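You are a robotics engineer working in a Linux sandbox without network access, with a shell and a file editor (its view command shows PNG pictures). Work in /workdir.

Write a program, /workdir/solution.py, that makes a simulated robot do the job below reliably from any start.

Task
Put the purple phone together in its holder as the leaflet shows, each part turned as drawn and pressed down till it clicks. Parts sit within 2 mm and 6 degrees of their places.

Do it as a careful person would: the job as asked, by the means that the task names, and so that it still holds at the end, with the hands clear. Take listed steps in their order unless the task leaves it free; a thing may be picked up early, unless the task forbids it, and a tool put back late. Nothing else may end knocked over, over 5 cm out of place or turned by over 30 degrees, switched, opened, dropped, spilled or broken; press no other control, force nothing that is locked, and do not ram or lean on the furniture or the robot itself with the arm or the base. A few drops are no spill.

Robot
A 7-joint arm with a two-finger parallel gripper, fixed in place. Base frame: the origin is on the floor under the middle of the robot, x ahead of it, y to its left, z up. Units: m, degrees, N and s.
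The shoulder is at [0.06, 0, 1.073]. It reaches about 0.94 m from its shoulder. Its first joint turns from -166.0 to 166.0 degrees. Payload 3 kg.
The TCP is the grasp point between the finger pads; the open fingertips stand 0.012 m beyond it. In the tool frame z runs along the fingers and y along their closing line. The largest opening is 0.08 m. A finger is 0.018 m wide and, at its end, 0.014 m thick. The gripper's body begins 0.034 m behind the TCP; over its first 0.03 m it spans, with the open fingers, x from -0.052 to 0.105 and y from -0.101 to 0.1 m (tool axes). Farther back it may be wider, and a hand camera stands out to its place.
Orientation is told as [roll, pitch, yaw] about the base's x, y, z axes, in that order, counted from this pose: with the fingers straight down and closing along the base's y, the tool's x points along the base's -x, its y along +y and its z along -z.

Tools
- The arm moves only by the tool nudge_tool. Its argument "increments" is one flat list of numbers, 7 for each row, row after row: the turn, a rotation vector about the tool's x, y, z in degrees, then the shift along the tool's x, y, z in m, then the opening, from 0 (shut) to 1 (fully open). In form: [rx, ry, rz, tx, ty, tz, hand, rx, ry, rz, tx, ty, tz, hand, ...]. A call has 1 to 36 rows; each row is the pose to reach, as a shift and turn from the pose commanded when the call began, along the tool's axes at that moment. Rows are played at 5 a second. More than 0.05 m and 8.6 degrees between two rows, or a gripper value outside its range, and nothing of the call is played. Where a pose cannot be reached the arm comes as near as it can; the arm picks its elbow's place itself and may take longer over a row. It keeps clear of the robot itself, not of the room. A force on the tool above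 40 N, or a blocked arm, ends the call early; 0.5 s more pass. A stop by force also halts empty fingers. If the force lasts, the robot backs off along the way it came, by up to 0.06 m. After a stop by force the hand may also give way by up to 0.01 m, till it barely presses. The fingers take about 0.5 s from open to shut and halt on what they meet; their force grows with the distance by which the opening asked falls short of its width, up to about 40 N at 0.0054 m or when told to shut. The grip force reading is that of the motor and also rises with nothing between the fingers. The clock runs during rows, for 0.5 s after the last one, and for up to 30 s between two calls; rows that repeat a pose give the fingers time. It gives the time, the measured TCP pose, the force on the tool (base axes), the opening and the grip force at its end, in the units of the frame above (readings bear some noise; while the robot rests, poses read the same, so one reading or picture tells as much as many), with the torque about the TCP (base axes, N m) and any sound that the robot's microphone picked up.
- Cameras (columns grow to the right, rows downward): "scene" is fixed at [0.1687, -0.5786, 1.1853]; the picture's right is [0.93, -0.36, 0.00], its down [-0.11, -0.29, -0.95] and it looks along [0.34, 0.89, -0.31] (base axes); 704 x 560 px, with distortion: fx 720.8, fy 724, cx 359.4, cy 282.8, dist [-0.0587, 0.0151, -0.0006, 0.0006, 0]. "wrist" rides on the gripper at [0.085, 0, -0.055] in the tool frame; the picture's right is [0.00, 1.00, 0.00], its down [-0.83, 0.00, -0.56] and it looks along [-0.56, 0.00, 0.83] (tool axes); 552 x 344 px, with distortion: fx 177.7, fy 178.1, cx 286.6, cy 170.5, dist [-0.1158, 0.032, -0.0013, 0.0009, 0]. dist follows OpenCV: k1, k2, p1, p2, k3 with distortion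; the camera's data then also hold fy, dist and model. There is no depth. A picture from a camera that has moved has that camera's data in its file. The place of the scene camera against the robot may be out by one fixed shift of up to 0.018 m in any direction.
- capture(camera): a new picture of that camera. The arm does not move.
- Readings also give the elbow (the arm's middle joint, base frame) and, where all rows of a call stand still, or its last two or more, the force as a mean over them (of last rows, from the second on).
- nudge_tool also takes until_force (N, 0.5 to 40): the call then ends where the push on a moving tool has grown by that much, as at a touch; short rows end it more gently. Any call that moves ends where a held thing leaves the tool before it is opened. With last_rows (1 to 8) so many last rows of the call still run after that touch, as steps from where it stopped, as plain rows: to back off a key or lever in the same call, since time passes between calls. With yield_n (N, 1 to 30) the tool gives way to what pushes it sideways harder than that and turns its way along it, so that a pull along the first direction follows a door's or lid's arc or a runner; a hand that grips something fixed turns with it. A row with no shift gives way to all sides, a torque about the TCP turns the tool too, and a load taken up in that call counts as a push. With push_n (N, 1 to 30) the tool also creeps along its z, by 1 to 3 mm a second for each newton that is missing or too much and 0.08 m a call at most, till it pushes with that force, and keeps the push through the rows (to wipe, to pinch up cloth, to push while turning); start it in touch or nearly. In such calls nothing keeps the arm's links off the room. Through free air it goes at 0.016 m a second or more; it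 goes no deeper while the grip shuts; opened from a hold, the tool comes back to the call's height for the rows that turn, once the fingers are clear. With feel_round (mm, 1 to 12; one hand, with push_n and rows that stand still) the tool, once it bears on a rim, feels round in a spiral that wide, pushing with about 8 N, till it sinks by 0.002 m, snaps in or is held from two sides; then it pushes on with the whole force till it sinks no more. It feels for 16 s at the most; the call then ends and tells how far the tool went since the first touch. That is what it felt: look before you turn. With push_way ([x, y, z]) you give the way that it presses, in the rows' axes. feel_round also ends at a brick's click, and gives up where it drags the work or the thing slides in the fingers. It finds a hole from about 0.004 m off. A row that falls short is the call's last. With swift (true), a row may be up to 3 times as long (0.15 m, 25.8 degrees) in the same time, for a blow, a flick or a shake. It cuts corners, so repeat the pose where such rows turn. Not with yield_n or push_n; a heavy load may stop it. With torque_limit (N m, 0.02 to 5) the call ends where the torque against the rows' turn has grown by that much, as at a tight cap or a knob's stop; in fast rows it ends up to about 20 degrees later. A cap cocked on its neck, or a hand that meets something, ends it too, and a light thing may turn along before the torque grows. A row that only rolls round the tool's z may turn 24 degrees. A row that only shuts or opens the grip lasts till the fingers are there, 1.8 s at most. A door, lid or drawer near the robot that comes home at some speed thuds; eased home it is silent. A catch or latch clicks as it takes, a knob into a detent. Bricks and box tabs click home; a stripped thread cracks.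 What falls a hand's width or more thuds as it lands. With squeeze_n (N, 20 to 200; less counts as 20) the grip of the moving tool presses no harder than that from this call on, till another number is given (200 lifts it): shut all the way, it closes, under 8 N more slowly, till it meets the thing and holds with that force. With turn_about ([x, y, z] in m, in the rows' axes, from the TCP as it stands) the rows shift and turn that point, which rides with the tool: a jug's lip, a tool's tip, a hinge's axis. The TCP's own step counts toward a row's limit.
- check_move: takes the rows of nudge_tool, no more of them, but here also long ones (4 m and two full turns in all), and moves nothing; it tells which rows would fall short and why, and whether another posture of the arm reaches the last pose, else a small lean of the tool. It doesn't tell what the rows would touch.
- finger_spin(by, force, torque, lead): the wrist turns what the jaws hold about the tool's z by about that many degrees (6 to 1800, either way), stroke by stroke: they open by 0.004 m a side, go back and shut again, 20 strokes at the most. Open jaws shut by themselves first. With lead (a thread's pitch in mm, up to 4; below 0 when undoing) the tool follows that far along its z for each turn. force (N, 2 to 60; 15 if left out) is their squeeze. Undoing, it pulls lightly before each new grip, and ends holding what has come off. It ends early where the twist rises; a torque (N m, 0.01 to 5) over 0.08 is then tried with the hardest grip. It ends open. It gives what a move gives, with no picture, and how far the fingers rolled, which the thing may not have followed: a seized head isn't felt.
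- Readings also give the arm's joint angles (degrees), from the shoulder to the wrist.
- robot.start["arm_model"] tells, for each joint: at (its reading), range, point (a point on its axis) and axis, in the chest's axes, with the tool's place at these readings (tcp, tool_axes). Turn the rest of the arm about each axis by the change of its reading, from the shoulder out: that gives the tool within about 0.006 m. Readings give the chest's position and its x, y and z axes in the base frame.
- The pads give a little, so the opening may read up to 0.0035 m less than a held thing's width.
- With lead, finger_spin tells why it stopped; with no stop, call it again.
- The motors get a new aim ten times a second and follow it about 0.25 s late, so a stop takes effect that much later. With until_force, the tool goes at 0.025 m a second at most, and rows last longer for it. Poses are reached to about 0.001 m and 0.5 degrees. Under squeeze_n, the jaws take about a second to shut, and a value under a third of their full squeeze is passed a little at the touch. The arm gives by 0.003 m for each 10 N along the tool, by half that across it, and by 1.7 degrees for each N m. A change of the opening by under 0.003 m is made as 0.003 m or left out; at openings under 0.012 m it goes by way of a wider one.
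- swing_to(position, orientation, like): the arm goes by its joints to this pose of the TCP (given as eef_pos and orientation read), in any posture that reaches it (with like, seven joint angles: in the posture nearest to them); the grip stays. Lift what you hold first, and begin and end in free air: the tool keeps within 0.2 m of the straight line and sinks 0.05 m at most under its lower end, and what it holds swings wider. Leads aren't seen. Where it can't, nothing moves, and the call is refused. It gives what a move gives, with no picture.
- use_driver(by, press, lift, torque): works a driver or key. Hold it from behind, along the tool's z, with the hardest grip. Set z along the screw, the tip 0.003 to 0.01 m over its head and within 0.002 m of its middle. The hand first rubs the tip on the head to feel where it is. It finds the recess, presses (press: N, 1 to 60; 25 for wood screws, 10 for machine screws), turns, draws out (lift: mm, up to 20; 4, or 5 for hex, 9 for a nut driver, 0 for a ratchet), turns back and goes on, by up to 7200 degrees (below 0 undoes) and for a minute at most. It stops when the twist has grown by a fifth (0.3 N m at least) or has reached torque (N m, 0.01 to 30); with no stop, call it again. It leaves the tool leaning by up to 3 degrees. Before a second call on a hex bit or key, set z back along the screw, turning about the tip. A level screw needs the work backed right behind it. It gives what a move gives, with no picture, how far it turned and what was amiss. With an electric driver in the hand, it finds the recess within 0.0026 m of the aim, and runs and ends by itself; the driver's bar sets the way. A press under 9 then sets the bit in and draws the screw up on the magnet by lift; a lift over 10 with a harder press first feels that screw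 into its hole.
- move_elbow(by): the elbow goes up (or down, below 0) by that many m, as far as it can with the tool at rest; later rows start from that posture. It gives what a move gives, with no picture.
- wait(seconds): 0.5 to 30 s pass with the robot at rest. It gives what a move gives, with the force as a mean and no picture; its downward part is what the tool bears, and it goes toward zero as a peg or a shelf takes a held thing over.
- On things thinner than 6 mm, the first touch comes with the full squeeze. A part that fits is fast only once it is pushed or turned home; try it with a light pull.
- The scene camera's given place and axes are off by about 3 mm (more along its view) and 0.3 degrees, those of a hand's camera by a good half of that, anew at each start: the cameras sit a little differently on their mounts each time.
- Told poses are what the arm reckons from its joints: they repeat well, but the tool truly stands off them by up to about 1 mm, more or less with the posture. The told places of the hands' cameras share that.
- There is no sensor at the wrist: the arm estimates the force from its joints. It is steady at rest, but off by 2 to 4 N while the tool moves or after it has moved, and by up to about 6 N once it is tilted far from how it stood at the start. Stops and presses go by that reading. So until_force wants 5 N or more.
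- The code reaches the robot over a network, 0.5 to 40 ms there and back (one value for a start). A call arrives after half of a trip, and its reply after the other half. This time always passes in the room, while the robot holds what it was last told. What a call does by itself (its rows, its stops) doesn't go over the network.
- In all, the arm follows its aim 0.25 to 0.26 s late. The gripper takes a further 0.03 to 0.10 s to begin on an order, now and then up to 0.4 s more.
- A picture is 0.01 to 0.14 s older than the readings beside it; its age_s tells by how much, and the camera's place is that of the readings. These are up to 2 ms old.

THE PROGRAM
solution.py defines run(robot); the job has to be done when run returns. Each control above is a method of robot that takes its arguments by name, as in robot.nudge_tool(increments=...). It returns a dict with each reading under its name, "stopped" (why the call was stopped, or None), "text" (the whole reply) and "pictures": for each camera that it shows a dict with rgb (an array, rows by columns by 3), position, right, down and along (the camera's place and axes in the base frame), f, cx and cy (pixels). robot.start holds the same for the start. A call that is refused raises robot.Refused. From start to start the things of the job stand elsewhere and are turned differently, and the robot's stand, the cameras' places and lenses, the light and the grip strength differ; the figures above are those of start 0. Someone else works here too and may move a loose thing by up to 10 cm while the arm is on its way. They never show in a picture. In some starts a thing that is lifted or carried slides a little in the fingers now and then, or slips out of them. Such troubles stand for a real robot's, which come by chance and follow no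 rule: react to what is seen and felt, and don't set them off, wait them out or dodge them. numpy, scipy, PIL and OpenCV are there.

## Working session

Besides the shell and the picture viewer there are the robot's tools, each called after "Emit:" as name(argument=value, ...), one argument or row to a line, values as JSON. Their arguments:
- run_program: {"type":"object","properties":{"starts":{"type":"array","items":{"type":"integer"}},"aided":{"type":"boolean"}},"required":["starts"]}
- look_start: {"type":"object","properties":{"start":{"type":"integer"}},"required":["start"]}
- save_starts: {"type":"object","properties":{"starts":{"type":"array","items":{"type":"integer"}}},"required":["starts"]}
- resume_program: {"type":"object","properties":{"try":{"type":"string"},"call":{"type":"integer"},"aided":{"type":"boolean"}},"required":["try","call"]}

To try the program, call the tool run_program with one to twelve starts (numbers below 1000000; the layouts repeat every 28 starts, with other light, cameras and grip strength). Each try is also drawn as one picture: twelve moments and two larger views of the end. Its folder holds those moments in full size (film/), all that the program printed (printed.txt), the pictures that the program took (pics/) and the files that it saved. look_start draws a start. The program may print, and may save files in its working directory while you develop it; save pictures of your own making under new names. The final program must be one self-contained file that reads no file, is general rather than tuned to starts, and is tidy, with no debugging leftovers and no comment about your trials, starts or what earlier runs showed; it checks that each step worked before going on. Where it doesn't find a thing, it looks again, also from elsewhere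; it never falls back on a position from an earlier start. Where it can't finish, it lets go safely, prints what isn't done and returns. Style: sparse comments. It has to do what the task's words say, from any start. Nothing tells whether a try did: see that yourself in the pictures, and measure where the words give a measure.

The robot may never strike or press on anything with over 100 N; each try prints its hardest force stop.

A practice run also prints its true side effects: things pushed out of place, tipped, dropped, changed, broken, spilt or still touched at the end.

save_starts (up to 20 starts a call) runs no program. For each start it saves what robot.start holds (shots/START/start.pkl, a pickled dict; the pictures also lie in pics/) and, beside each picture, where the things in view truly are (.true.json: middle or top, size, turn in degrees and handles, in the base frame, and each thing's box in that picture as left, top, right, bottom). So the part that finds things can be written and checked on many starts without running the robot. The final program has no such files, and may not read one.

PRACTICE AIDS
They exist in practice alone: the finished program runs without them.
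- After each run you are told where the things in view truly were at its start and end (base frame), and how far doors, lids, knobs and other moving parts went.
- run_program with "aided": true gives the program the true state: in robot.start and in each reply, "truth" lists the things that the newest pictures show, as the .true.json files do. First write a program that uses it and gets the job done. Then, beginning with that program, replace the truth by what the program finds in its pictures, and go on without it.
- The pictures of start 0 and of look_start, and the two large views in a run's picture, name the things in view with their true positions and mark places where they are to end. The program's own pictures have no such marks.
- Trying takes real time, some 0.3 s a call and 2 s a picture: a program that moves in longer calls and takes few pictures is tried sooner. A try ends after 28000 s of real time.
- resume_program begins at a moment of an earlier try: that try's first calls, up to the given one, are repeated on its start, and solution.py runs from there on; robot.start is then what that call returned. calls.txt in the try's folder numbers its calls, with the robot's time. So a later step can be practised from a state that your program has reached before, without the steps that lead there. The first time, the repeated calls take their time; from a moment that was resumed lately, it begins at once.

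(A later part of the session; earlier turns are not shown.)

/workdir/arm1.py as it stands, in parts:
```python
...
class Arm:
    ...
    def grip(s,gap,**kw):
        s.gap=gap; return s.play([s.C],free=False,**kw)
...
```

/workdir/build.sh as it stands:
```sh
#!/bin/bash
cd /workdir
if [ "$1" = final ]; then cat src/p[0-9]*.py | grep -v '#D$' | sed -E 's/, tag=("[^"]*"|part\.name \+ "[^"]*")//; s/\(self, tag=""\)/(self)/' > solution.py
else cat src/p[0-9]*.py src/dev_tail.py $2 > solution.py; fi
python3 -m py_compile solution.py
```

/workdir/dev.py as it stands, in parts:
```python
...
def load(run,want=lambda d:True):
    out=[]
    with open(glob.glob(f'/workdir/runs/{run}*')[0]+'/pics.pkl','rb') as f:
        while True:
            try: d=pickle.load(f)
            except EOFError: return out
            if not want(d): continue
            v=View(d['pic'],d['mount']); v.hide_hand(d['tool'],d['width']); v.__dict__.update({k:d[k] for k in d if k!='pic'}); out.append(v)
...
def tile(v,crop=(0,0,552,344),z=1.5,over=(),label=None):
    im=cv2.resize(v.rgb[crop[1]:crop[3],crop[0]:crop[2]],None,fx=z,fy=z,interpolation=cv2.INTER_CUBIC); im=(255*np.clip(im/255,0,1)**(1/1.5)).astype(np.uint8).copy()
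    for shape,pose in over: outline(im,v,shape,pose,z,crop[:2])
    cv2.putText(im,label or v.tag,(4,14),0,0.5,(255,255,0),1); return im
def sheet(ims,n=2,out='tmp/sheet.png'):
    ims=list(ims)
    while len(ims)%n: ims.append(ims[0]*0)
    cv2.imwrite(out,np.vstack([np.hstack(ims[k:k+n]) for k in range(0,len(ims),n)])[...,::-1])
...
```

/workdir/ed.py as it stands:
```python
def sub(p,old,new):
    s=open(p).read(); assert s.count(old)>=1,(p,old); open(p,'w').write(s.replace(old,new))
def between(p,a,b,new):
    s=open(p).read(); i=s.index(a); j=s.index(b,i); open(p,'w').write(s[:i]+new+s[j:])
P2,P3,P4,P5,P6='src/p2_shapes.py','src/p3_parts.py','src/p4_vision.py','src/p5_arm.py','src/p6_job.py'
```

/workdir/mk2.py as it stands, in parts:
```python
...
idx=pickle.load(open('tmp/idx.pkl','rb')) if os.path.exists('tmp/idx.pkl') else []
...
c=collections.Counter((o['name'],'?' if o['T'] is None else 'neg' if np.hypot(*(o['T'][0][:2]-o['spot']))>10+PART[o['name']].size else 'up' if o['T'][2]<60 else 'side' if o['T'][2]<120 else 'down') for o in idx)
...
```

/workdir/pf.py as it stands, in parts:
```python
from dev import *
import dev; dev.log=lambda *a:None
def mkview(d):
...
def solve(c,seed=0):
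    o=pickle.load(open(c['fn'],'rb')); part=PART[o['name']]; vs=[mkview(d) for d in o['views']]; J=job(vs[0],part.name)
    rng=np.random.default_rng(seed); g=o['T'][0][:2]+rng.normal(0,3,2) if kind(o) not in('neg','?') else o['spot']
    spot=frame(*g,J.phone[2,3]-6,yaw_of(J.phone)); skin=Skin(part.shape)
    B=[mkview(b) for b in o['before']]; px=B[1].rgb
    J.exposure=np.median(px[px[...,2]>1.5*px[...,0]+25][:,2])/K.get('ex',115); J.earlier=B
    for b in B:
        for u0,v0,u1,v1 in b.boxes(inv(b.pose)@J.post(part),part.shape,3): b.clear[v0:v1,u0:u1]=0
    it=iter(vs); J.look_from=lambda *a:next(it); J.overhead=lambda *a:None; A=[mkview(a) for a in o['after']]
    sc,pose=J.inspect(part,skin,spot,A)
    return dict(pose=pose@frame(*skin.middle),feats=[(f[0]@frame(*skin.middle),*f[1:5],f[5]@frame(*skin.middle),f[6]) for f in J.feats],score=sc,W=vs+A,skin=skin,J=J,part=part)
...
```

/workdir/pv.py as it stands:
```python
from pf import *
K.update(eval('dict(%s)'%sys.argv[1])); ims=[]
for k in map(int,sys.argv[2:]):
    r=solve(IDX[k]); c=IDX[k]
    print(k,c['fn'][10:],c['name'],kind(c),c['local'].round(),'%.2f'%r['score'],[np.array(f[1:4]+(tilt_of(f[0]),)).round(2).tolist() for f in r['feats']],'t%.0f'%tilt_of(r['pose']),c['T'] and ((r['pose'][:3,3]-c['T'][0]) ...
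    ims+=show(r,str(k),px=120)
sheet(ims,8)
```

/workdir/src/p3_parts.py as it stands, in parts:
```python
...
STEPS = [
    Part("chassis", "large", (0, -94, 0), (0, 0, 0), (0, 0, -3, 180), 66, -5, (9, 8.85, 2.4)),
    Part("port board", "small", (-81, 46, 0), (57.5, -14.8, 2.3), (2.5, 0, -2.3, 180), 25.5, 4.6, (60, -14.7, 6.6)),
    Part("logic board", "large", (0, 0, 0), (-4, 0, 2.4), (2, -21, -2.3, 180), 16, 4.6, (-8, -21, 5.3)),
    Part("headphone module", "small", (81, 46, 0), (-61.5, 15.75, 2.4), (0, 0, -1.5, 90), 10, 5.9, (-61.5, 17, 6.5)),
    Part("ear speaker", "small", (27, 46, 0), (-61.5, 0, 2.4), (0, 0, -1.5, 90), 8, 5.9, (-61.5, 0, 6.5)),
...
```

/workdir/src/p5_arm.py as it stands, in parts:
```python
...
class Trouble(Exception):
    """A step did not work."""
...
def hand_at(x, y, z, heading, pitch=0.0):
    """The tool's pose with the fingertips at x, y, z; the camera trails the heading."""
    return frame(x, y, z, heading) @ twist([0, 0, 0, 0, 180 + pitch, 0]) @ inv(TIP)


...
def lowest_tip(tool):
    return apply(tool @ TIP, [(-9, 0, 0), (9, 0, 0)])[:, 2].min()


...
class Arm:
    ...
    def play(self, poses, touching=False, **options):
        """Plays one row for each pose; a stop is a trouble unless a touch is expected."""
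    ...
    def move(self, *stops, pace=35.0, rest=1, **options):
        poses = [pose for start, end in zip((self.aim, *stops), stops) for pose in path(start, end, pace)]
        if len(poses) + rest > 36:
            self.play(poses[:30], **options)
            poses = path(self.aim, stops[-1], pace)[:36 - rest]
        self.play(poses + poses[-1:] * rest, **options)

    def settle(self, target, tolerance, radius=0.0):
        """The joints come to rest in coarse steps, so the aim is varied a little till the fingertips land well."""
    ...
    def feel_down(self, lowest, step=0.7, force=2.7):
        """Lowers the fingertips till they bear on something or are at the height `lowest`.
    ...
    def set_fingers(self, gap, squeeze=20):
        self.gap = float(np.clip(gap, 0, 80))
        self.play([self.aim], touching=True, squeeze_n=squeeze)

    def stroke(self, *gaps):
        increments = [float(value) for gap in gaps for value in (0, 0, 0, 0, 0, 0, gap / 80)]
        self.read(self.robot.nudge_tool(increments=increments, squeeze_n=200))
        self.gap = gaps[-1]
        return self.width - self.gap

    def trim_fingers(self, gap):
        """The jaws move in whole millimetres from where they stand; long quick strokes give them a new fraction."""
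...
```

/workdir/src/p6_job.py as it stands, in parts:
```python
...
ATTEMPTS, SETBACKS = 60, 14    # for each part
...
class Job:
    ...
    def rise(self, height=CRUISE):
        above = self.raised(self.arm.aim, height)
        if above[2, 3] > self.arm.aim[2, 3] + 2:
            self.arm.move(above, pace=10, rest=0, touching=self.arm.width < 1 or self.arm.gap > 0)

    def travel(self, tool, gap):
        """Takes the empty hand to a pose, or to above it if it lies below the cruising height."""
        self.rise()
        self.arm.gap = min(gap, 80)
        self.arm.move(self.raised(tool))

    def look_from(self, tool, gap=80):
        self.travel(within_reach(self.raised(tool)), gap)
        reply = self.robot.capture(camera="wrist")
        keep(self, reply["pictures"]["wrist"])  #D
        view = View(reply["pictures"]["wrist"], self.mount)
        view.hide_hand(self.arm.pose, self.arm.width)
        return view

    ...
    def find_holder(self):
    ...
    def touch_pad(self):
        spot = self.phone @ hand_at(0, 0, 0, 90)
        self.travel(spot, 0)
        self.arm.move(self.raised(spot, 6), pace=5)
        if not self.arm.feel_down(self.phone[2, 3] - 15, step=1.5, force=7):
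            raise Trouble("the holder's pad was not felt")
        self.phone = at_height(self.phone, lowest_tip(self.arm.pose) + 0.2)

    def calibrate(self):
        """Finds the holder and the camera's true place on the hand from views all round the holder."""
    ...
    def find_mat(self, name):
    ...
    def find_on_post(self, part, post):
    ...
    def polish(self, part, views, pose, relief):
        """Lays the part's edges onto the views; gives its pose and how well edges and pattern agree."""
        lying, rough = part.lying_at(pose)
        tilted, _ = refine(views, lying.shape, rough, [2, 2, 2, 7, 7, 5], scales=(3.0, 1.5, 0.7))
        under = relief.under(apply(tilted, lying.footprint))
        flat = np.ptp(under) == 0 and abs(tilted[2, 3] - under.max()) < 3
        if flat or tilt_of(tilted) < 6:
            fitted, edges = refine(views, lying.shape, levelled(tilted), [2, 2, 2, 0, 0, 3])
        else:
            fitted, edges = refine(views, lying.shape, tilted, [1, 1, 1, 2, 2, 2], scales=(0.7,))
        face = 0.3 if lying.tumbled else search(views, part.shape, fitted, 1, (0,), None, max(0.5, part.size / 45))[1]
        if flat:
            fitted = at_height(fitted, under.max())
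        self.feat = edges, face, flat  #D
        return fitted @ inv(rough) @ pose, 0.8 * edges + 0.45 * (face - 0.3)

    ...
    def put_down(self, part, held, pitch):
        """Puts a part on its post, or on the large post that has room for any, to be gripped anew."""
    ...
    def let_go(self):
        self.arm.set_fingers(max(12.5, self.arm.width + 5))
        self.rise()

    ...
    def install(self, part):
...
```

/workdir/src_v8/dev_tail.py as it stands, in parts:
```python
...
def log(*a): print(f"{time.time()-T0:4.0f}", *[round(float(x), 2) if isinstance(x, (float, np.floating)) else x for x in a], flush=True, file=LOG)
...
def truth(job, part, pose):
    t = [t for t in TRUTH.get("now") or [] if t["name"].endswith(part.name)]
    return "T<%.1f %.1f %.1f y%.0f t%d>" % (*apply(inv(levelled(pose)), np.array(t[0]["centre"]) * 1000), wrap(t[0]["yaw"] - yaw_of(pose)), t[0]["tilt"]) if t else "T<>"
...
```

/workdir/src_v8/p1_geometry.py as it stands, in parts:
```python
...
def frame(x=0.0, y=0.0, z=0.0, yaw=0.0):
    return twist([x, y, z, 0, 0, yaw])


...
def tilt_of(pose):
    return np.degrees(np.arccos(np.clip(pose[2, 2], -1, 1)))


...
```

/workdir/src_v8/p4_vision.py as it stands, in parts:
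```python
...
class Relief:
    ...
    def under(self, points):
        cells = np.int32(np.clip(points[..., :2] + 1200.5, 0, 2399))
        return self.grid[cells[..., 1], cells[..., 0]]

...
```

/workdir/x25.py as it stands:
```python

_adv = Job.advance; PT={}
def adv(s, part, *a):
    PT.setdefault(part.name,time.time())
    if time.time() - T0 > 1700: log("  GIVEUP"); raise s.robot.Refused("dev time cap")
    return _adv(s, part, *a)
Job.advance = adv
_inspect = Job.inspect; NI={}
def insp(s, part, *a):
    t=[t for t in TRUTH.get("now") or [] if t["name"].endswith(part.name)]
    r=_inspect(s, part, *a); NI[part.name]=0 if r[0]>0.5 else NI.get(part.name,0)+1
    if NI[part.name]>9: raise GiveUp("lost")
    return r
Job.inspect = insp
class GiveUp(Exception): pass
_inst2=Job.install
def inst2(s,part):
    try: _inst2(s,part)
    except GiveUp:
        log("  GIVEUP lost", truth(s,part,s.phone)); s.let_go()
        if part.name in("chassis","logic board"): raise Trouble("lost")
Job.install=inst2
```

```bash
cd /workdir; sed -i 's/^import dev; dev.log=lambda \*a:None/import dev; dev.log=lambda *a:None; K={}/' pf.py; sed -i "s|J.exposure=np.median(px\[px\[...,2\]>1.5\*px\[...,0\]+25\]\[:,2\])/K.get('ex',115)|J.exposure=max(b.exposure for b in B)|" pf.py; grep -n 'J.exposure' pf.py; python3 mk2.py 059 061 066 067_start150 067_start152 068 | tail -22; python3 - <<'E'
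import pickle,collections
I=pickle.load(open('/workdir/tmp/idx.pkl','rb'))
t=[c['T'][2] for c in I if c['T'] is not None]
import numpy as np
print(np.histogram(t,[0,6,15,30,60,80,100,120,150,170,181])[0])
E
```

```text
13:    J.exposure=max(b.exposure for b in B); J.earlier=B
chassis {'up': 13, 'neg': 1}
port board {'up': 12, 'down': 6, 'side': 1, 'neg': 4}
logic board {'neg': 10, 'up': 15}
headphone module {'down': 5, 'up': 7, 'side': 4, 'neg': 13}
ear speaker {'side': 5, 'down': 6, 'up': 9, 'neg': 1}
selfie camera {'up': 13, 'side': 6, 'down': 1}
coin motor {'up': 5, 'side': 4, 'neg': 19, 'down': 1}
speaker block {'up': 10, 'side': 5, 'down': 2}
square shield {'up': 12, 'neg': 31, 'side': 2, 'down': 1}
zoom camera {'down': 4, 'up': 9, 'side': 2}
wide camera {'side': 2, 'down': 9, 'up': 10}
memory card {'neg': 36, 'up': 99, 'down': 18, 'side': 1}
micro sim {'down': 20, 'up': 59, 'neg': 1}
long shield {'side': 1, 'up': 9, 'neg': 38, 'down': 1}
link board {'neg': 75, 'up': 10, 'down': 9, 'side': 8}
pouch battery {'neg': 1, 'up': 8}
antenna cover {'?': 51}
charging coil {'?': 9, 'up': 1}
back shell {'?': 26}
camera bezel {'?': 68}
809
[351  24   8   6   1 105   0  32   3 125]
```

```bash
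cd /workdir; SEL='kd not in("neg","?") and p.size<20 and (12<c["T"][2]<80 or 100<c["T"][2]<170 or (kd=="side" and c["k"]%2==0))'; time python3 pf.py '' "$SEL"; cat > tmp/e.py <<'E'
from ed import *
sub(P6,'flat = np.ptp(under) == 0 and abs(tilted[2, 3] - under.max()) < 3','flat = np.ptp(under) == 0 and abs(tilted[2, 3] - under.max()) < 3 and tilt_of(tilted) < 20')
E
PYTHONPATH=. python3 tmp/e.py;  python3 pf.py '' "$SEL"
```

```text
port bo 3 low 8 20 72 | neg | 469:t11/32 164:e2t12/31
headpho 2 low 87 91 | neg |
ear spe 2 low 98 109 | neg |
selfie  2 low 120 126 | neg |
coin mo 2 low 0 0 | neg | 656:t107/90
speaker 3 low 55 117 118 | neg | 176:e4t90/47
square  2 low 50 155 | neg | 226:e7t115/90
wide ca 3 low 93 116 141 | neg | 134:t180/158 137:t180/159
memory  8 low 53 83 86 142 | neg | 531:e4t57/131 287:e5t50/140
micro s 1 low 111 | neg |
long sh 1 low 16 | neg |
link bo 6 low 26 42 83 87 | neg | 781:e4t90/136
bad 10 pos q [0.   0.06 0.17 0.54 0.91] neg q 
35 in 138
port bo 3 low 8 20 72 | neg | 469:t11/32 164:e2t12/31
headpho 2 low 87 91 | neg |
ear spe 2 low 98 109 | neg |
selfie  2 low 120 126 | neg |
coin mo 2 low 0 6 | neg | 656:t107/90 170:t105/90
speaker 3 low 102 117 118 | neg |
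square  2 low 51 155 | neg | 226:e7t65/90
wide ca 3 low 93 116 141 | neg | 134:t180/158 137:t180/159
memory  8 low 86 115 136 142 | neg |
micro s 1 low 111 | neg |
long sh 1 low 68 | neg | 52:t68/90
link bo 6 low 42 83 87 90 | neg |
bad 8 pos q [0.04 0.07 0.28 0.85 1.02] neg q 
35 in 141
real	2m18.815s
user	4m16.856s
sys	0m3.671s
```

```bash
cd /workdir; python3 pv.py '' 656 170 469 164 226 52 134 781
```

```text
656 061_5_03.pkl coin motor side [  44. -112.] 0.00 [[-0.37, 0.08, 0.3, 114.27], [-0.37, 0.08, 0.3, 66.12], [-0.63, 0.18, 0.0, 0.0]] t107 (array([ 0.5, -0.4, -0.4]), 90)
170 040_9_08.pkl coin motor side [  54. -101.] 0.06 [[-0.04, 0.1, 0.3, 74.03], [-0.02, 0.1, 0.3, 105.45], [-0.36, 0.27, 0.03, 0.0]] t105 (array([ 0. ,  1.4, -1.4]), 90)
469 053_84_01.pkl port board up [106. -12.] 0.08 [[-0.08, 0.16, 0.3, 90.0], [-0.18, 0.09, 0.3, 90.0], [-0.3, 0.24, 0.73, 11.23]] t11 (array([0.4, 0.4, 0.2]), 32)
164 040_9_02.pkl port board up [108. -17.] 0.20 [[-0.03, 0.09, 0.3, 90.0], [-0.21, 0.06, 0.3, 102.06], [-0.39, 0.44, 0.82, 12.48]] t12 (array([ 0.4, -1.1,  1.7]), 31)
226 042_39_08.pkl square shield side [ 139. -133.] 0.51 [[0.27, 0.29, 0.3, 114.72], [0.27, 0.3, 0.3, 64.75], [0.32, 0.05, 0.04, 12.38]] t65 (array([-4.7,  0.4,  5.2]), 90)
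52 040_1_32.pkl long shield side [  81. -104.] 0.68 [[0.02, 0.82, 0.3, 67.93], [0.02, 0.82, 0.3, 111.92], [-0.66, 0.08, 0.2, 0.0]] t68 (array([ 1.3,  0.6, -1.1]), 90)
134 040_6_34.pkl wide camera down [ 103. -133.] 1.16 [[0.92, 0.3, 0.3, 180.0], [0.92, 0.3, 0.3, 180.0], [0.41, 0.07, 0.11, 0.0]] t180 (array([ 0.7, -0.2, -1.7]), 158)
781 068_176_01.pkl link board down [ 138. -123.] 0.92 [[0.8, 0.15, 0.3, 133.75], [0.8, 0.15, 0.3, 133.75], [-0.22, 0.09, 0.41, 8.09]] t134 (array([ 0.5,  0.5, -0.3]), 136)
```

View /workdir/tmp/sheet.png

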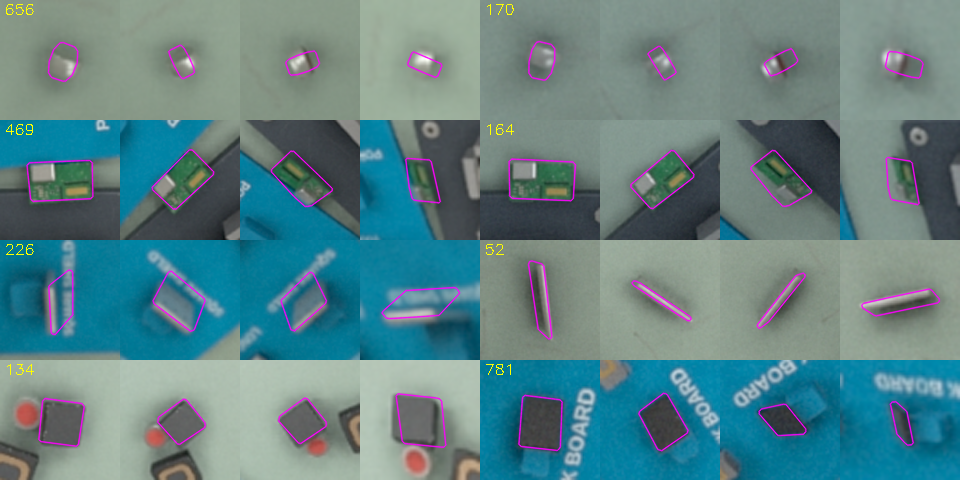

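```bash
cd /workdir; cat > x34.py <<'E'

# repeated pinches on the post till a real flip, then the normal recovery back to the post
_put_in = Job.put_in; BACK = {}
def put_in(s, part, held):
    if BACK.get("on"):
        s.put_down(part, held, 0); log("  press True (back)"); return True
    return _put_in(s, part, held)
Job.put_in = put_in
_pick = Job.pick
def pick(s, part, pose, grip):
    if BACK.get("on") and not grip.depth and not BACK.get("flipped"):
        arm = s.arm
        for k in range(12):
            s.travel(grip.tool, round(grip.width) + 5) if k == 0 else None
            arm.trim_fingers(grip.width + 5.27) if k == 0 else None
            arm.settle(grip.tool @ frame(*arm.dice.normal(0, .15, 2)), 0.4)
            arm.stroke(arm.width - 5); arm.set_fingers(0); BACK["n"] = BACK.get("n", 0) + 1
            t = [t for t in TRUTH.get("now") or [] if t["name"].endswith(part.name)]
            if not -2.6 < arm.width - grip.width < 1.5 or t and t[0]["tilt"] > 30:
                BACK["flipped"] = True; log("  pinches", BACK["n"]); BACK["n"] = 0
                raise Trouble(f"the {part.name} is not held by its sides")
            arm.set_fingers(arm.width + 5); s.rise(); arm.trim_fingers(grip.width + 5.27)
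            t = [t for t in TRUTH.get("now") or [] if t["name"].endswith(part.name)]
            if t and (t[0]["tilt"] > 3 or np.hypot(*(np.array(t[0]["centre"][:2]) * 1000 - pose[:2, 3])) > 1.6): break
        raise Again()
    return _pick(s, part, pose, grip)
class Again(Exception): pass
Job.pick = pick
def xrun(s):
    s.find_holder(); s.touch_pad(); s.calibrate(); s.find_mat("small"); s.find_mat("large")
    names = [p.name for p in STEPS]; BACK["on"] = True
    for name in ("link board", "memory card"):
        part = STEPS[names.index(name)]; s.left.remove(part); s.left.insert(0, part); t0 = time.time(); flips = 0
        while time.time() - t0 < 420 and flips < 3:
            BACK["flipped"] = False
            try: s.install(part); flips += 1
            except Again: pass
            except Trouble as e:
                log("  GIVEUP", e); s.left.remove(part); break
Job.run = xrun
ATTEMPTS = 25; SETBACKS = 6
E
cat x34.py x25.py > tmp/x.py; ./build.sh dev tmp/x.py
```

```text
(no output)
```

Emit:
run_program(
  starts=[197,204,200,207],
  aided=true,
)

```text
start 197: the program ran to its end; ended at 1580 s after 1095 calls; force stops 2, the hardest at 40 N; side effects: ph memory is still touched; picture: runs/069_start197/film.png
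truly, at the start (base frame, m): phone chassis middle [0.473, 0.526, 0.755], turned -95.0 degrees; logic board middle [0.567, 0.517, 0.753], turned -95.0 degrees; port board middle [0.652, 0.13, 0.753], turned -86.0 degrees; selfie camera middle [0.656, 0.076, 0.753], turned -86.0 degrees; ear speaker middle [0.66, 0.022, 0.753], turned -86.0 degrees; headphone module middle [0.665, -0.032, 0.753], turned -86.0 degrees; speaker block middle [0.602, 0.126, 0.754], turned -86.0 degrees; coin motor middle [0.606, 0.072, 0.753], turned -86.0 degrees; wide camera middle [0.611, 0.018, 0.753], turned -86.0 degrees; zoom camera middle [0.615, -0.036, 0.753], turned -86.0 degrees; square shield middle [0.55, 0.122, 0.752], turned -86.0 degrees; long shield middle [0.555, 0.068, 0.752], turned -86.0 degrees; micro sim middle [0.559, 0.014, 0.751], turned -86.0 degrees; memory card middle [0.563, -0.04, 0.751], turned -86.0 degrees; link board middle [0.498, 0.118, 0.752], turned -86.0 degrees; pouch battery middle [0.716, 0.108, 0.753], turned -86.0 degrees
truly, at the end (base frame, m): phone chassis middle [0.473, 0.526, 0.755], turned -95.0 degrees; logic board middle [0.567, 0.517, 0.753], turned -95.0 degrees; port board middle [0.654, 0.129, 0.753], turned -86.0 degrees; selfie camera middle [0.657, 0.075, 0.753], turned -86.0 degrees; ear speaker middle [0.662, 0.022, 0.753], turned -86.0 degrees; headphone module middle [0.666, -0.032, 0.753], turned -86.0 degrees; speaker block middle [0.604, 0.126, 0.754], turned -86.0 degrees; coin motor middle [0.608, 0.072, 0.753], turned -86.0 degrees; wide camera middle [0.612, 0.018, 0.753], turned -86.0 degrees; zoom camera middle [0.616, -0.036, 0.753], turned -86.0 degrees; square shield middle [0.552, 0.122, 0.752], turned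 -86.0 degrees; long shield middle [0.556, 0.068, 0.752], turned -86.0 degrees; micro sim middle [0.56, 0.014, 0.751], turned -86.0 degrees; memory card middle [0.678, 0.152, 0.78], turned 135.0 degrees; link board middle [0.501, 0.118, 0.752], turned 94.0 degrees; pouch battery middle [0.717, 0.107, 0.753], turned -86.0 degrees

start 204: the program ran to its end; ended at 3377 s after 2320 calls; force stops 0; side effects: none; picture: runs/069_start204/film.png
truly, at the start (base frame, m): phone chassis middle [0.004, 0.651, 0.755], turned -36.0 degrees; logic board middle [0.058, 0.728, 0.753], turned -36.0 degrees; port board middle [0.352, 0.505, 0.753], turned -54.0 degrees; selfie camera middle [0.384, 0.461, 0.753], turned -54.0 degrees; ear speaker middle [0.416, 0.418, 0.753], turned -54.0 degrees; headphone module middle [0.448, 0.374, 0.753], turned -54.0 degrees; speaker block middle [0.312, 0.475, 0.754], turned -54.0 degrees; coin motor middle [0.344, 0.431, 0.753], turned -54.0 degrees; wide camera middle [0.376, 0.388, 0.753], turned -54.0 degrees; zoom camera middle [0.408, 0.345, 0.753], turned -54.0 degrees; square shield middle [0.27, 0.444, 0.752], turned -54.0 degrees; long shield middle [0.302, 0.4, 0.752], turned -54.0 degrees; micro sim middle [0.334, 0.357, 0.751], turned -54.0 degrees; memory card middle [0.366, 0.314, 0.751], turned -54.0 degrees; link board middle [0.228, 0.413, 0.752], turned -54.0 degrees; pouch battery middle [0.418, 0.52, 0.753], turned -54.0 degrees
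truly, at the end (base frame, m): phone chassis middle [0.004, 0.651, 0.755], turned -36.0 degrees; logic board middle [0.058, 0.728, 0.753], turned -36.0 degrees; port board middle [0.354, 0.504, 0.753], turned -53.0 degrees; selfie camera middle [0.386, 0.461, 0.753], turned -53.0 degrees; ear speaker middle [0.418, 0.418, 0.753], turned -53.0 degrees; headphone module middle [0.45, 0.374, 0.753], turned -54.0 degrees; speaker block middle [0.313, 0.474, 0.754], turned -53.0 degrees; wide camera middle [0.378, 0.388, 0.753], turned -53.0 degrees; zoom camera middle [0.41, 0.345, 0.753], turned -54.0 degrees; square shield middle [0.272, 0.443, 0.752], turned -53.0 degrees; long shield middle [0.304, 0.4, 0.752], turned -53.0 degrees; micro sim middle [0.336, 0.357, 0.751], turned -53.0 degrees; memory card middle [0.369, 0.312, 0.751], turned -54.0 degrees; link board middle [0.23, 0.413, 0.752], turned -54.0 degrees; pouch battery middle [0.42, 0.519, 0.753], turned -53.0 degrees; charging coil middle [0.484, 0.433, 0.752], turned -54.0 degrees

start 200: the program ran to its end; ended at 3987 s after 2949 calls; force stops 0; side effects: none; picture: runs/069_start200/film.png
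truly, at the start (base frame, m): phone chassis middle [-0.002, 0.665, 0.755], turned -37.0 degrees; logic board middle [0.054, 0.74, 0.753], turned -37.0 degrees; port board middle [0.342, 0.496, 0.753], turned -57.0 degrees; selfie camera middle [0.371, 0.451, 0.753], turned -57.0 degrees; ear speaker middle [0.4, 0.406, 0.753], turned -57.0 degrees; headphone module middle [0.43, 0.36, 0.753], turned -57.0 degrees; speaker block middle [0.3, 0.469, 0.754], turned -57.0 degrees; coin motor middle [0.329, 0.424, 0.753], turned -57.0 degrees; wide camera middle [0.358, 0.378, 0.753], turned -57.0 degrees; zoom camera middle [0.388, 0.333, 0.753], turned -57.0 degrees; square shield middle [0.256, 0.441, 0.752], turned -57.0 degrees; long shield middle [0.285, 0.395, 0.752], turned -57.0 degrees; micro sim middle [0.315, 0.35, 0.751], turned -57.0 degrees; memory card middle [0.344, 0.305, 0.751], turned -57.0 degrees; link board middle [0.212, 0.412, 0.752], turned -57.0 degrees; pouch battery middle [0.408, 0.507, 0.753], turned -57.0 degrees
truly, at the end (base frame, m): phone chassis middle [-0.002, 0.665, 0.755], turned -37.0 degrees; logic board middle [0.054, 0.74, 0.753], turned -37.0 degrees; selfie camera middle [0.372, 0.452, 0.753], turned -57.0 degrees; ear speaker middle [0.401, 0.407, 0.753], turned -57.0 degrees; headphone module middle [0.431, 0.362, 0.753], turned -57.0 degrees; speaker block middle [0.3, 0.47, 0.754], turned -57.0 degrees; wide camera middle [0.359, 0.38, 0.753], turned -57.0 degrees; zoom camera middle [0.389, 0.334, 0.753], turned -57.0 degrees; square shield middle [0.257, 0.442, 0.752], turned -57.0 degrees; long shield middle [0.286, 0.397, 0.752], turned -57.0 degrees; micro sim middle [0.316, 0.351, 0.751], turned -57.0 degrees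; memory card middle [0.344, 0.308, 0.751], turned -61.0 degrees; link board middle [0.215, 0.414, 0.752], turned -57.0 degrees; pouch battery middle [0.409, 0.508, 0.753], turned -57.0 degrees; charging coil middle [0.468, 0.418, 0.752], turned -57.0 degrees; antenna cover middle [0.243, 0.368, 0.754], turned 33.0 degrees

start 207: the program ran to its end; ended at 2990 s after 2126 calls; force stops 0; side effects: ph memory is still touched; picture: runs/069_start207/film.png
truly, at the start (base frame, m): phone chassis middle [0.468, 0.56, 0.755], turned -89.0 degrees; logic board middle [0.562, 0.562, 0.753], turned -89.0 degrees; port board middle [0.605, 0.218, 0.753], turned -88.0 degrees; selfie camera middle [0.606, 0.164, 0.753], turned -88.0 degrees; ear speaker middle [0.607, 0.11, 0.753], turned -88.0 degrees; headphone module middle [0.609, 0.056, 0.753], turned -88.0 degrees; speaker block middle [0.555, 0.216, 0.754], turned -88.0 degrees; coin motor middle [0.556, 0.162, 0.753], turned -88.0 degrees; wide camera middle [0.557, 0.108, 0.753], turned -88.0 degrees; zoom camera middle [0.559, 0.054, 0.753], turned -88.0 degrees; square shield middle [0.503, 0.215, 0.752], turned -88.0 degrees; long shield middle [0.504, 0.161, 0.752], turned -88.0 degrees; micro sim middle [0.506, 0.107, 0.751], turned -88.0 degrees; memory card middle [0.507, 0.053, 0.751], turned -88.0 degrees; link board middle [0.451, 0.214, 0.752], turned -88.0 degrees; pouch battery middle [0.667, 0.192, 0.753], turned -88.0 degrees
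truly, at the end (base frame, m): phone chassis middle [0.468, 0.56, 0.755], turned -89.0 degrees; logic board middle [0.562, 0.562, 0.753], turned -89.0 degrees; port board middle [0.606, 0.22, 0.753], turned -89.0 degrees; selfie camera middle [0.607, 0.166, 0.753], turned -89.0 degrees; ear speaker middle [0.608, 0.112, 0.753], turned -89.0 degrees; headphone module middle [0.609, 0.058, 0.753], turned -89.0 degrees; speaker block middle [0.556, 0.219, 0.754], turned -89.0 degrees; coin motor middle [0.557, 0.165, 0.753], turned -89.0 degrees; wide camera middle [0.558, 0.11, 0.753], turned -89.0 degrees; zoom camera middle [0.559, 0.057, 0.753], turned -89.0 degrees; square shield middle [0.504, 0.218, 0.752], turned -89.0 degrees; long shield middle [0.505, 0.164, 0.752], turned -89.0 degrees; micro sim middle [0.506, 0.11, 0.751], turned -89.0 degrees; memory card middle [0.646, -0.127, 0.78], turned 156.0 degrees; link board middle [0.454, 0.218, 0.752], turned -88.0 degrees; pouch battery middle [0.668, 0.194, 0.753], turned -89.0 degrees
```

```bash
cd /workdir; python3 summ.py 069 | grep -v '^\(link boa\|memory c\) *$' | cut -c1-420; grep -h pinches runs/069*/log.txt | awk '{printf "%s ",$3}'
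```

```text
== runs/069_start197
link boa notheld@192 -113 -6 y-70 t90 +55t90 +59t90 -1t124 g3.1 40N notheld@192 -111 -6 y-71 t90 +47t90 -14t122 -38t90 -24t135 -12t154 g5.8 turn35@46 -110 -13 y-177 t0 +138 g2.3U 40N back0(-0 0 0 y-179 t0) CLICK
memory c -19t90 -13 -7 -11 -15t90 -5t180 -0t113 -22t156 -20t154 GIVEUP
memory c GIVEUP
memory c GIVEUP
== runs/069_start200
link boa notheld@117 -132 3 y-12 t63 +159t50 g5.3 back-19(-1 -0 0 y-1 t0) back0(-0 0 0 y0 t0) CLICK
== runs/069_start204
link boa notheld@129 -121 -2 y171 t180 +140t180 g4.3 turn85@49 -103 -13 y56 t180 +184t180 g1.4 turn85@36 -114 -13 y75 t0 +158 g2.3 back0(-0 -1 0 y-0 t0) back0(0 -0 0 y-0 t0) CLICK
memory c notheld@297 -94 1 y-8 t119 +186t180 g2.7 turn85@154 11 -11 y-168 t0 +181 slid@0 -2 -0 y-0 t0 +198 slid@3 -1 -0 y0 t0 +216 slid@7 -3 -0 y1 t0 +246 slid@3 -0 -0 y33 t0 +251 slid@14 0 -0 y-4 t0 +240 slid@12 -1 -0 y-1 t0 +248 slid@6 -0 -0 y19 t0 +252 slid@-7 -1 -0 y32 t0 +238 slid@3 -0 -0 y37 t0 +236 slid@4 -0 -0 y-29 t0 +254 slid@14 -0 -0 y-32 t0 +227 slid@21 -1 -0 y-18 t0 +238 slid@13 -0 -0 y-5 t0 +253 slid@11
== runs/069_start207
link boa notheld@145 -174 3 y1 t64 +103t58 g9.4 back-19(0 0 0 y1 t0) back0(0 0 0 y-0 t0) CLICK
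link boa notheld@143 -152 -10 y-132 t0 +224 slid@2 -2 0 y-180 t0 +218 g2.5 back0(-0 0 0 y1 t0) back0(-0 -0 0 y-0 t0) CLICK
memory c notheld@303 -124 -6 y-0 t79 +71t63 g9.7 back27(-0 2 -0 y-1 t0) back0(0 0 -0 y-0 t0) CLICK
memory c -46t98 -26 -31 -23t90 -0t180 g7.4 notheld@289 -39 -5 y-66 t2 -28t88 -18 -0t79 -0t71 GIVEUP
7 33 72 15 10 1 45 
```

```bash
cd /workdir; for s in 197 207; do grep -n -B12 -m1 -A3 'search .* 0\.[0-3][0-9]*$' <(awk '/memory card$/{f=1} f' runs/069_start$s/log.txt | awk '/press True/{p=1} {print}') | cut -c1-150; echo; awk '/memory card$/{f=1} f' runs/069_start$s/log.txt | grep -c settle; done; for s in 200 204; do awk '/memory card$/{f=1} f' runs/069_start$s/log.txt | grep -c settle; done; cat > t48.py <<'E'
from dev import *
ims=[]
for s in (197,207):
    V=load(f'069_start{s}',lambda d:'memory card inspect' in d['tag'])
    ims+=[tile(v,(140,170,440,320),z=2.6) for v in V[-2:]]
sheet(ims,2)
E
python3 t48.py
```

```text
1

32
70
18
```

View /workdir/tmp/sheet.png

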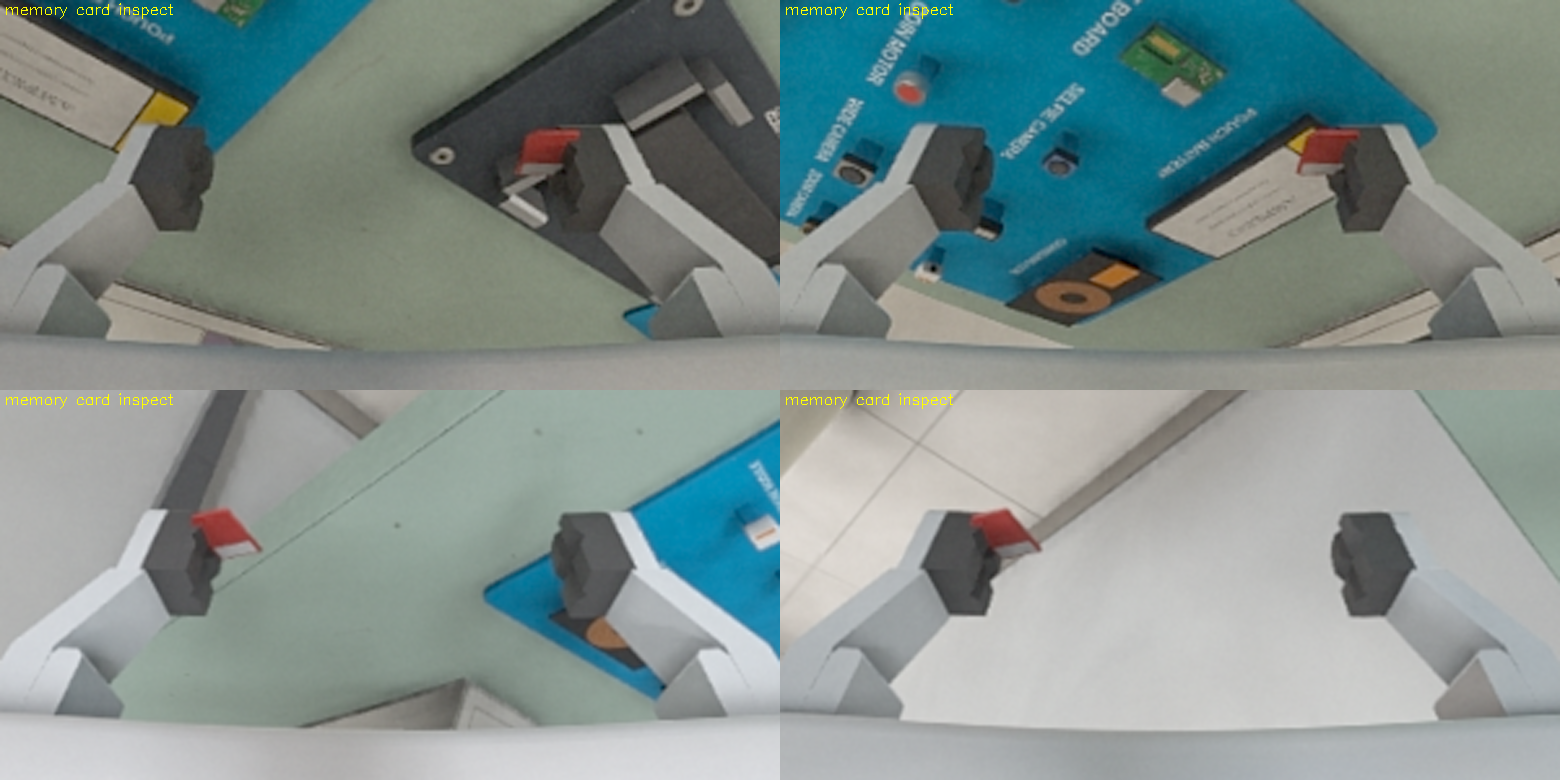

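```bash
cd /workdir; awk '/memory card$/{f=1} f' runs/069_start197/log.txt | head -14 | cut -c1-170; echo; awk '/memory card$/{f=1} f' runs/069_start207/log.txt | grep -n -B12 -m2 'sightings' | tail -16 | cut -c1-170; grep -h -A6 'memory card$' runs/06[68]*/log.txt | grep -E 'refine|gripped' | cut -c1-100 | paste - - | cut -c1-200; cat x29.py | head -40
```

```text
 488 memory card
 491   search [0. 1. 0. 0.] 0.98
 492   refine [ 0.25  1.2   0.23 -0.3 ] 0.84 T<0.6 0.2 -1.1 y0 t0>
 493    settle 1 [ 0.27 -0.03  0.05 -0.1   0.1   0.08] -0.51
 499 memory card
 503   search [ 0.  1.  0. -0.] 0.65
 503   refine [-0.29  0.67 -0.21  1.1 ] 0.05 T<-0.4 -4.4 28.6 y-1 t3>
 507 small [0.8110569715499878, 0.8185212016105652] [264.5  -11.78  -2.8    4.17] 0.56
 511 large [0.8575884103775024, 0.8575884103775024] [-205.14  -61.5    -2.8    -5.51] 0.73
 515   sightings [(163.0, 4.0, 0.7), (451.0, 62.0, 0.29), (431.0, 171.0, 0.2), (420.0, 130.0, 0.2), (279.0, 214.0, 0.18)] T<216.7 -113.3 92.3 y-86 t3>
 520     reading [ 169.26    8.07   -5.3  -175.91] 90.0 R 0.23 0.18 S F 0.02 0.3 True
 520     reading [ 168.75    7.51   -5.3  -177.44] 90.0 R 0.17 0.15 S F 0.03 0.3 True
 524     reading [168.88   8.89 -11.61  72.34] 40.96 R -0.22 -0.27 S F 0.06 0.56 False
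 524   weighed 0.19 90.0 T<6.5 -45.5 30.6 y41 t3>

11- 562 large [0.8523094058036804, 0.8523094058036804] [-200.92  -66.41   -2.8     1.34] 0.73
12: 566   sightings [(304.0, -124.0, 0.56), (-139.0, 220.0, 0.15), (394.0, -268.0, 0.05), (261.0, -286.0, 0.04), (148.0, -292.0, 0.04)] T<303.5 -124.0 -6.3 y-0 t82>
--
55- 770    settle 2 [-0.07  0.21  0.69 -0.2   0.3  -0.04] -0.19
56- 777    settle 1 [ 0.04  0.09 -0.11 -0.   -0.1  -0.04] -0.69
57- 785    settle 3 [ 0.12  0.01 -0.21 -0.   -0.1  -0.14] 0.25
58- 787 memory card
59- 790   search [-0.5  1.5  0.   0. ] 0.98
60- 790   refine [-0.38  1.55 -0.54 -1.59] 0.85 T<1.1 -0.1 0.1 y0 t0>
61- 794    settle 5 [-0.37 -0.31  0.29 -0.2  -0.    0.  ] 0.57
62- 802 memory card
63- 806   search [-0.5  2.5  0.   0. ] 0.67
64- 807   refine [-0.66  2.54  0.53  0.39] 0.04 T<2.5 3.9 28.1 y21 t2>
65- 810 small [0.8293219804763794, 0.8375136256217957] [221.1  -64.58  -2.8    1.01] 0.56
66- 813 large [0.854081928730011, 0.854081928730011] [-200.89  -66.39   -2.8     1.28] 0.73
67: 817   sightings [(281.0, -31.0, 0.68), (219.0, -249.0, 0.26), (221.0, -249.0, 0.26), (244.0, -258.0, 0.26), (259.0, -261.0, 0.25)] T<238.5 -164.0 92.7 y-68 t2>
 434   refine [ 1.07  0.09  0.36 -0.43] 0.86 T<0.0 0.5 -1.0 y1 t0>	 449   gripped 11 9.6 11.2 T<0.0 0.5 0.2 y-0 t9>
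 444   refine [ 0.68  1.29 -0.21 -0.18] 0.83 T<-0.1 -0.7 -0.6 y-0 t0>	 447   gripped 11 9.5 11.2 T<-0.0 0.3 1.2 y-0 t11>
 441   refine [ 0.63  0.59  0.55 -0.52] 0.84 T<0.2 0.6 -1.0 y0 t0>	 444   gripped 11 9.9 11.3 T<0.2 0.6 -0.5 y0 t0>
 441   refine [ 0.67  0.84  0.34 -0.46] 0.86 T<0.2 0.2 -1.0 y-0 t0>	 443   gripped 11 10.0 11.3 T<0.2 0.2 1.3 y-1 t1>
 414   refine [ 1.05  0.    0.04 -0.42] 0.84 T<-1.3 -0.2 -1.4 y1 t0>	 418   gripped 11 10.0 11.1 T<-0.7 0.6 -0.4 y-0 t1>
 443   refine [ 0.79  0.06  0.44 -0.05] 0.84 T<-0.4 1.1 -0.8 y1 t0>	 444   gripped 11 9.9 11.2 T<-0.4 -0.4 0.5 y-0 t1>
 508   refine [-0.53  1.2  -0.61 -0.72] 0.85 T<0.5 -0.8 -0.3 y0 t0>	 516   gripped 11 10.0 11.3 T<1.2 -0.1 0.2 y0 t3>
 451   refine [-0.08 -1.22  0.43 -0.11] 0.82 T<0.4 -0.3 -1.8 y0 t0>	 454   gripped 11 9.9 11.2 T<0.4 -0.3 -1.7 y0 t0>
 444   refine [-0.91  0.81 -0.76 -0.63] 0.81 T<0.5 -0.3 -0.1 y0 t0>	 453   gripped 11 10.0 11.2 T<0.5 -0.3 -0.0 y0 t3>
 527   refine [-0.15  1.58 -0.08 -0.38] 0.85 T<0.8 -0.6 -0.8 y0 t0>	 529   gripped 11 10.0 11.1 T<0.1 -0.0 0.1 y-1 t0>
 448   refine [ 0.18 -1.01  0.31 -0.01] 0.84 T<-0.3 -0.5 -1.5 y0 t0>	 458   gripped 11 9.4 11.2 T<-0.3 -0.5 0.5 y0 t11>
 426   refine [ 1.68  0.56 -0.12 -0.25] 0.85 T<-1.1 -0.3 -1.5 y1 t0>	 430   gripped 11 9.9 11.0 T<-0.1 -0.3 1.5 y-1 t4>
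 386   refine [-0.58  1.32  0.17 -0.2 ] 0.77 T<0.4 0.2 -0.6 y1 t0>	 390   gripped 11 9.9 11.2 T<0.4 0.2 0.5 y-0 t1>
 361   refine [ 0.85 -0.46 -0.5   0.51] 0.83 T<0.6 -0.4 -0.7 y-1 t0>	 365   gripped 11 9.7 11.3 T<0.6 -0.4 -0.2 y0 t6>
 378   refine [ 0.65  0.5   0.4  -0.33] 0.82 T<0.1 0.3 -1.1 y-0 t0>	 384   gripped 11 9.9 11.3 T<0.1 0.3 0.2 y-0 t1>
 389   refine [-0.68  1.4  -0.25 -0.04] 0.83 T<-0.2 -0.1 -0.4 y1 t0>	 394   gripped 11 9.9 11.3 T<-0.2 -0.1 0.3 y1 t4>
 385   refine [ 0.51 -1.16  0.66  0.15] 0.81 T<-0.4 -0.0 -1.4 y0 t0>	 396   gripped 11 9.6 11.2 T<0.2 0.8 -0.4 y0 t10>
 365   refine [ 0.82  0.63 -0.39 -0.44] 0.84 T<-0.1 0.2 -1.5 y1 t0>	 367   gripped 11 9.9 11.3 T<-0.1 -1.2 -0.5 y-0 t0>
 374   refine [ 0.64 -0.35  0.6  -0.34] 0.83 T<0.4 0.7 -0.3 y0 t0>	 378   gripped 11 9.8 11.2 T<0.4 0.7 0.8 y0 t1>
 530   refine [-0.62 -0.19  0.33 -0.51] 0.8 T<0.2 -0.2 -1.4 y1 t0>	 538   gripped 11 9.9 11.2 T<0.2 -0.2 -1.4 y1 t0>
 391   refine [-0.12 -1.29  0.6  -0.32] 0.82 T<-0.2 -0.2 -1.2 y0 t0>	 395   gripped 11 9.5 11.2 T<0.4 0.6 -0.3 y-1 t6>
 333   refine [ 0.58 -0.07 -0.16 -0.52] 0.84 T<0.1 0.3 -0.4 y1 t0>	 342   gripped 11 9.8 11.5 T<0.1 0.3 0.3 y0 t1>
 408   refine [ 0.07 -0.56  0.93 -0.02] 0.84 T<-1.3 -0.2 -1.7 y0 t0>	 412   gripped 11 9.5 11.4 T<-1.3 -0.2 -0.5 y0 t10>
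 381   refine [-0.02  0.46  0.31 -0.36] 0.81 T<0.1 -1.0 -1.1 y0 t0>	 383   gripped 11 10.1 11.2 T<0.1 -0.0 0.1 y0 t1>

# provoke real flips at the pinch
FLIPPED=set(); WHO=("memory card","micro sim","link board","square shield","long shield")
_pick=Job.pick
def pick(self,part,pose,grip):
    if part.name in WHO and part.name not in FLIPPED and not grip.depth:
        FLIPPED.add(part.name); arm=self.arm
        self.travel(grip.tool,round(grip.width)+5); arm.settle(grip.tool,0.4)
        for i in range(25):
            arm.stroke(arm.width+8); arm.stroke(grip.width-3); arm.set_fingers(0)
            ok=-2.6<arm.width-grip.width<1.5
            if not ok:
                log("  provoked",i,arm.width,truth(self,part,pose)); raise Trouble("INJECTED pinch")
            arm.set_fingers(grip.width+5)
            t=[t for t in TRUTH.get("now") or [] if t["name"].endswith(part.name)]
            if t and t[0]["tilt"]>25: raise Trouble("INJECTED tipped")
        self.rise(); pose=self.find_on_post(part,self.post(part))
        if pose is None: raise Trouble("INJECTED lost")
        grip=Grip(self.usual_grip(part,pose),part.width)
    return _pick(self,part,pose,grip)
Job.pick=pick
_install=Job.install
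def install(self,part):
    try: _install(self,part)
    except Trouble as e:
        log("  GIVEUP",e)
        if part.name in("chassis","logic board"): raise
Job.install=install
```

```bash
cd /workdir; cat > x35.py <<'E'

def xrun(s):
    s.find_holder(); s.touch_pad(); s.calibrate(); s.find_mat("small"); arm = s.arm; rng = np.random.default_rng(int(s.mats["small"][0,3]*1000))
    for name in ("memory card", "micro sim"):
        part = next(p for p in STEPS if p.name == name); log(name); t0 = time.time()
        def now():
            arm.play([arm.aim]); t = [t for t in TRUTH.get("now") or [] if t["name"].endswith(name)]
            if not t: s.look_from(arm.aim, arm.gap); t = [t for t in TRUTH.get("now") or [] if t["name"].endswith(name)]
            return (np.array(t[0]["centre"]) * 1000, t[0]["tilt"]) if t else (np.zeros(3), -1)
        pose = s.find_on_post(part, s.post(part)); last = now()[0]
        for k in range(40):
            if pose is None or time.time() - t0 > 170: break
            pitch = 6 if k < 8 else 0; depth = rng.uniform(4.8, 6.2)
            tool = pose @ hand_at(part.grip[0], 0, -depth, 180, pitch)
            s.travel(tool, part.width + 5); arm.trim_fingers(part.width + 5.27); arm.settle(tool, .4)
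            arm.stroke(arm.width - 5); arm.set_fingers(0); w = arm.width; g = truth(s, part, pose)
            s.let_go(); c, t = now(); stuck = c[2] > pose[2, 3] + 12
            log("  P", pitch, depth, w, g, "STUCK" if stuck else "", truth(s, part, pose) if stuck else "")
            if stuck:
                post = s.post(part); low = post @ hand_at(part.grip[0], 0, -6.5, 180)
                s.travel(low, part.width + 4); arm.move(frame(z=4) @ low, pace=5); arm.move(low, pace=1, touching=True)
                f = arm.feel_down(lowest_tip(low) - 2, step=.5, force=2); log("  A down", f, lowest_tip(arm.pose) - post[2, 3], arm.push, truth(s, part, pose))
                arm.set_fingers(part.width + 14); log("  A open", truth(s, part, pose)); s.rise(); c, t = now(); stuck = c[2] > pose[2, 3] + 12
                log("  A", "STILL" if stuck else "FREE", truth(s, part, pose))
                if stuck:
                    low = post @ hand_at(22, 0, -7.2, 180)
                    s.travel(low, part.width + 4); arm.move(low, pace=3, touching=True); arm.move(post @ hand_at(-12, 0, -7.2, 180), pace=1.5, touching=True)
                    s.rise(); c, t = now(); stuck = c[2] > pose[2, 3] + 12; log("  B", "STILL" if stuck else "FREE", truth(s, part, pose))
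                    if stuck: return
            if t > 3 or np.linalg.norm(c - last) > 1.5: pose = s.find_on_post(part, s.post(part)); last = c
Job.run = xrun
E
./build.sh dev x35.py
```

```text
(no output)
```

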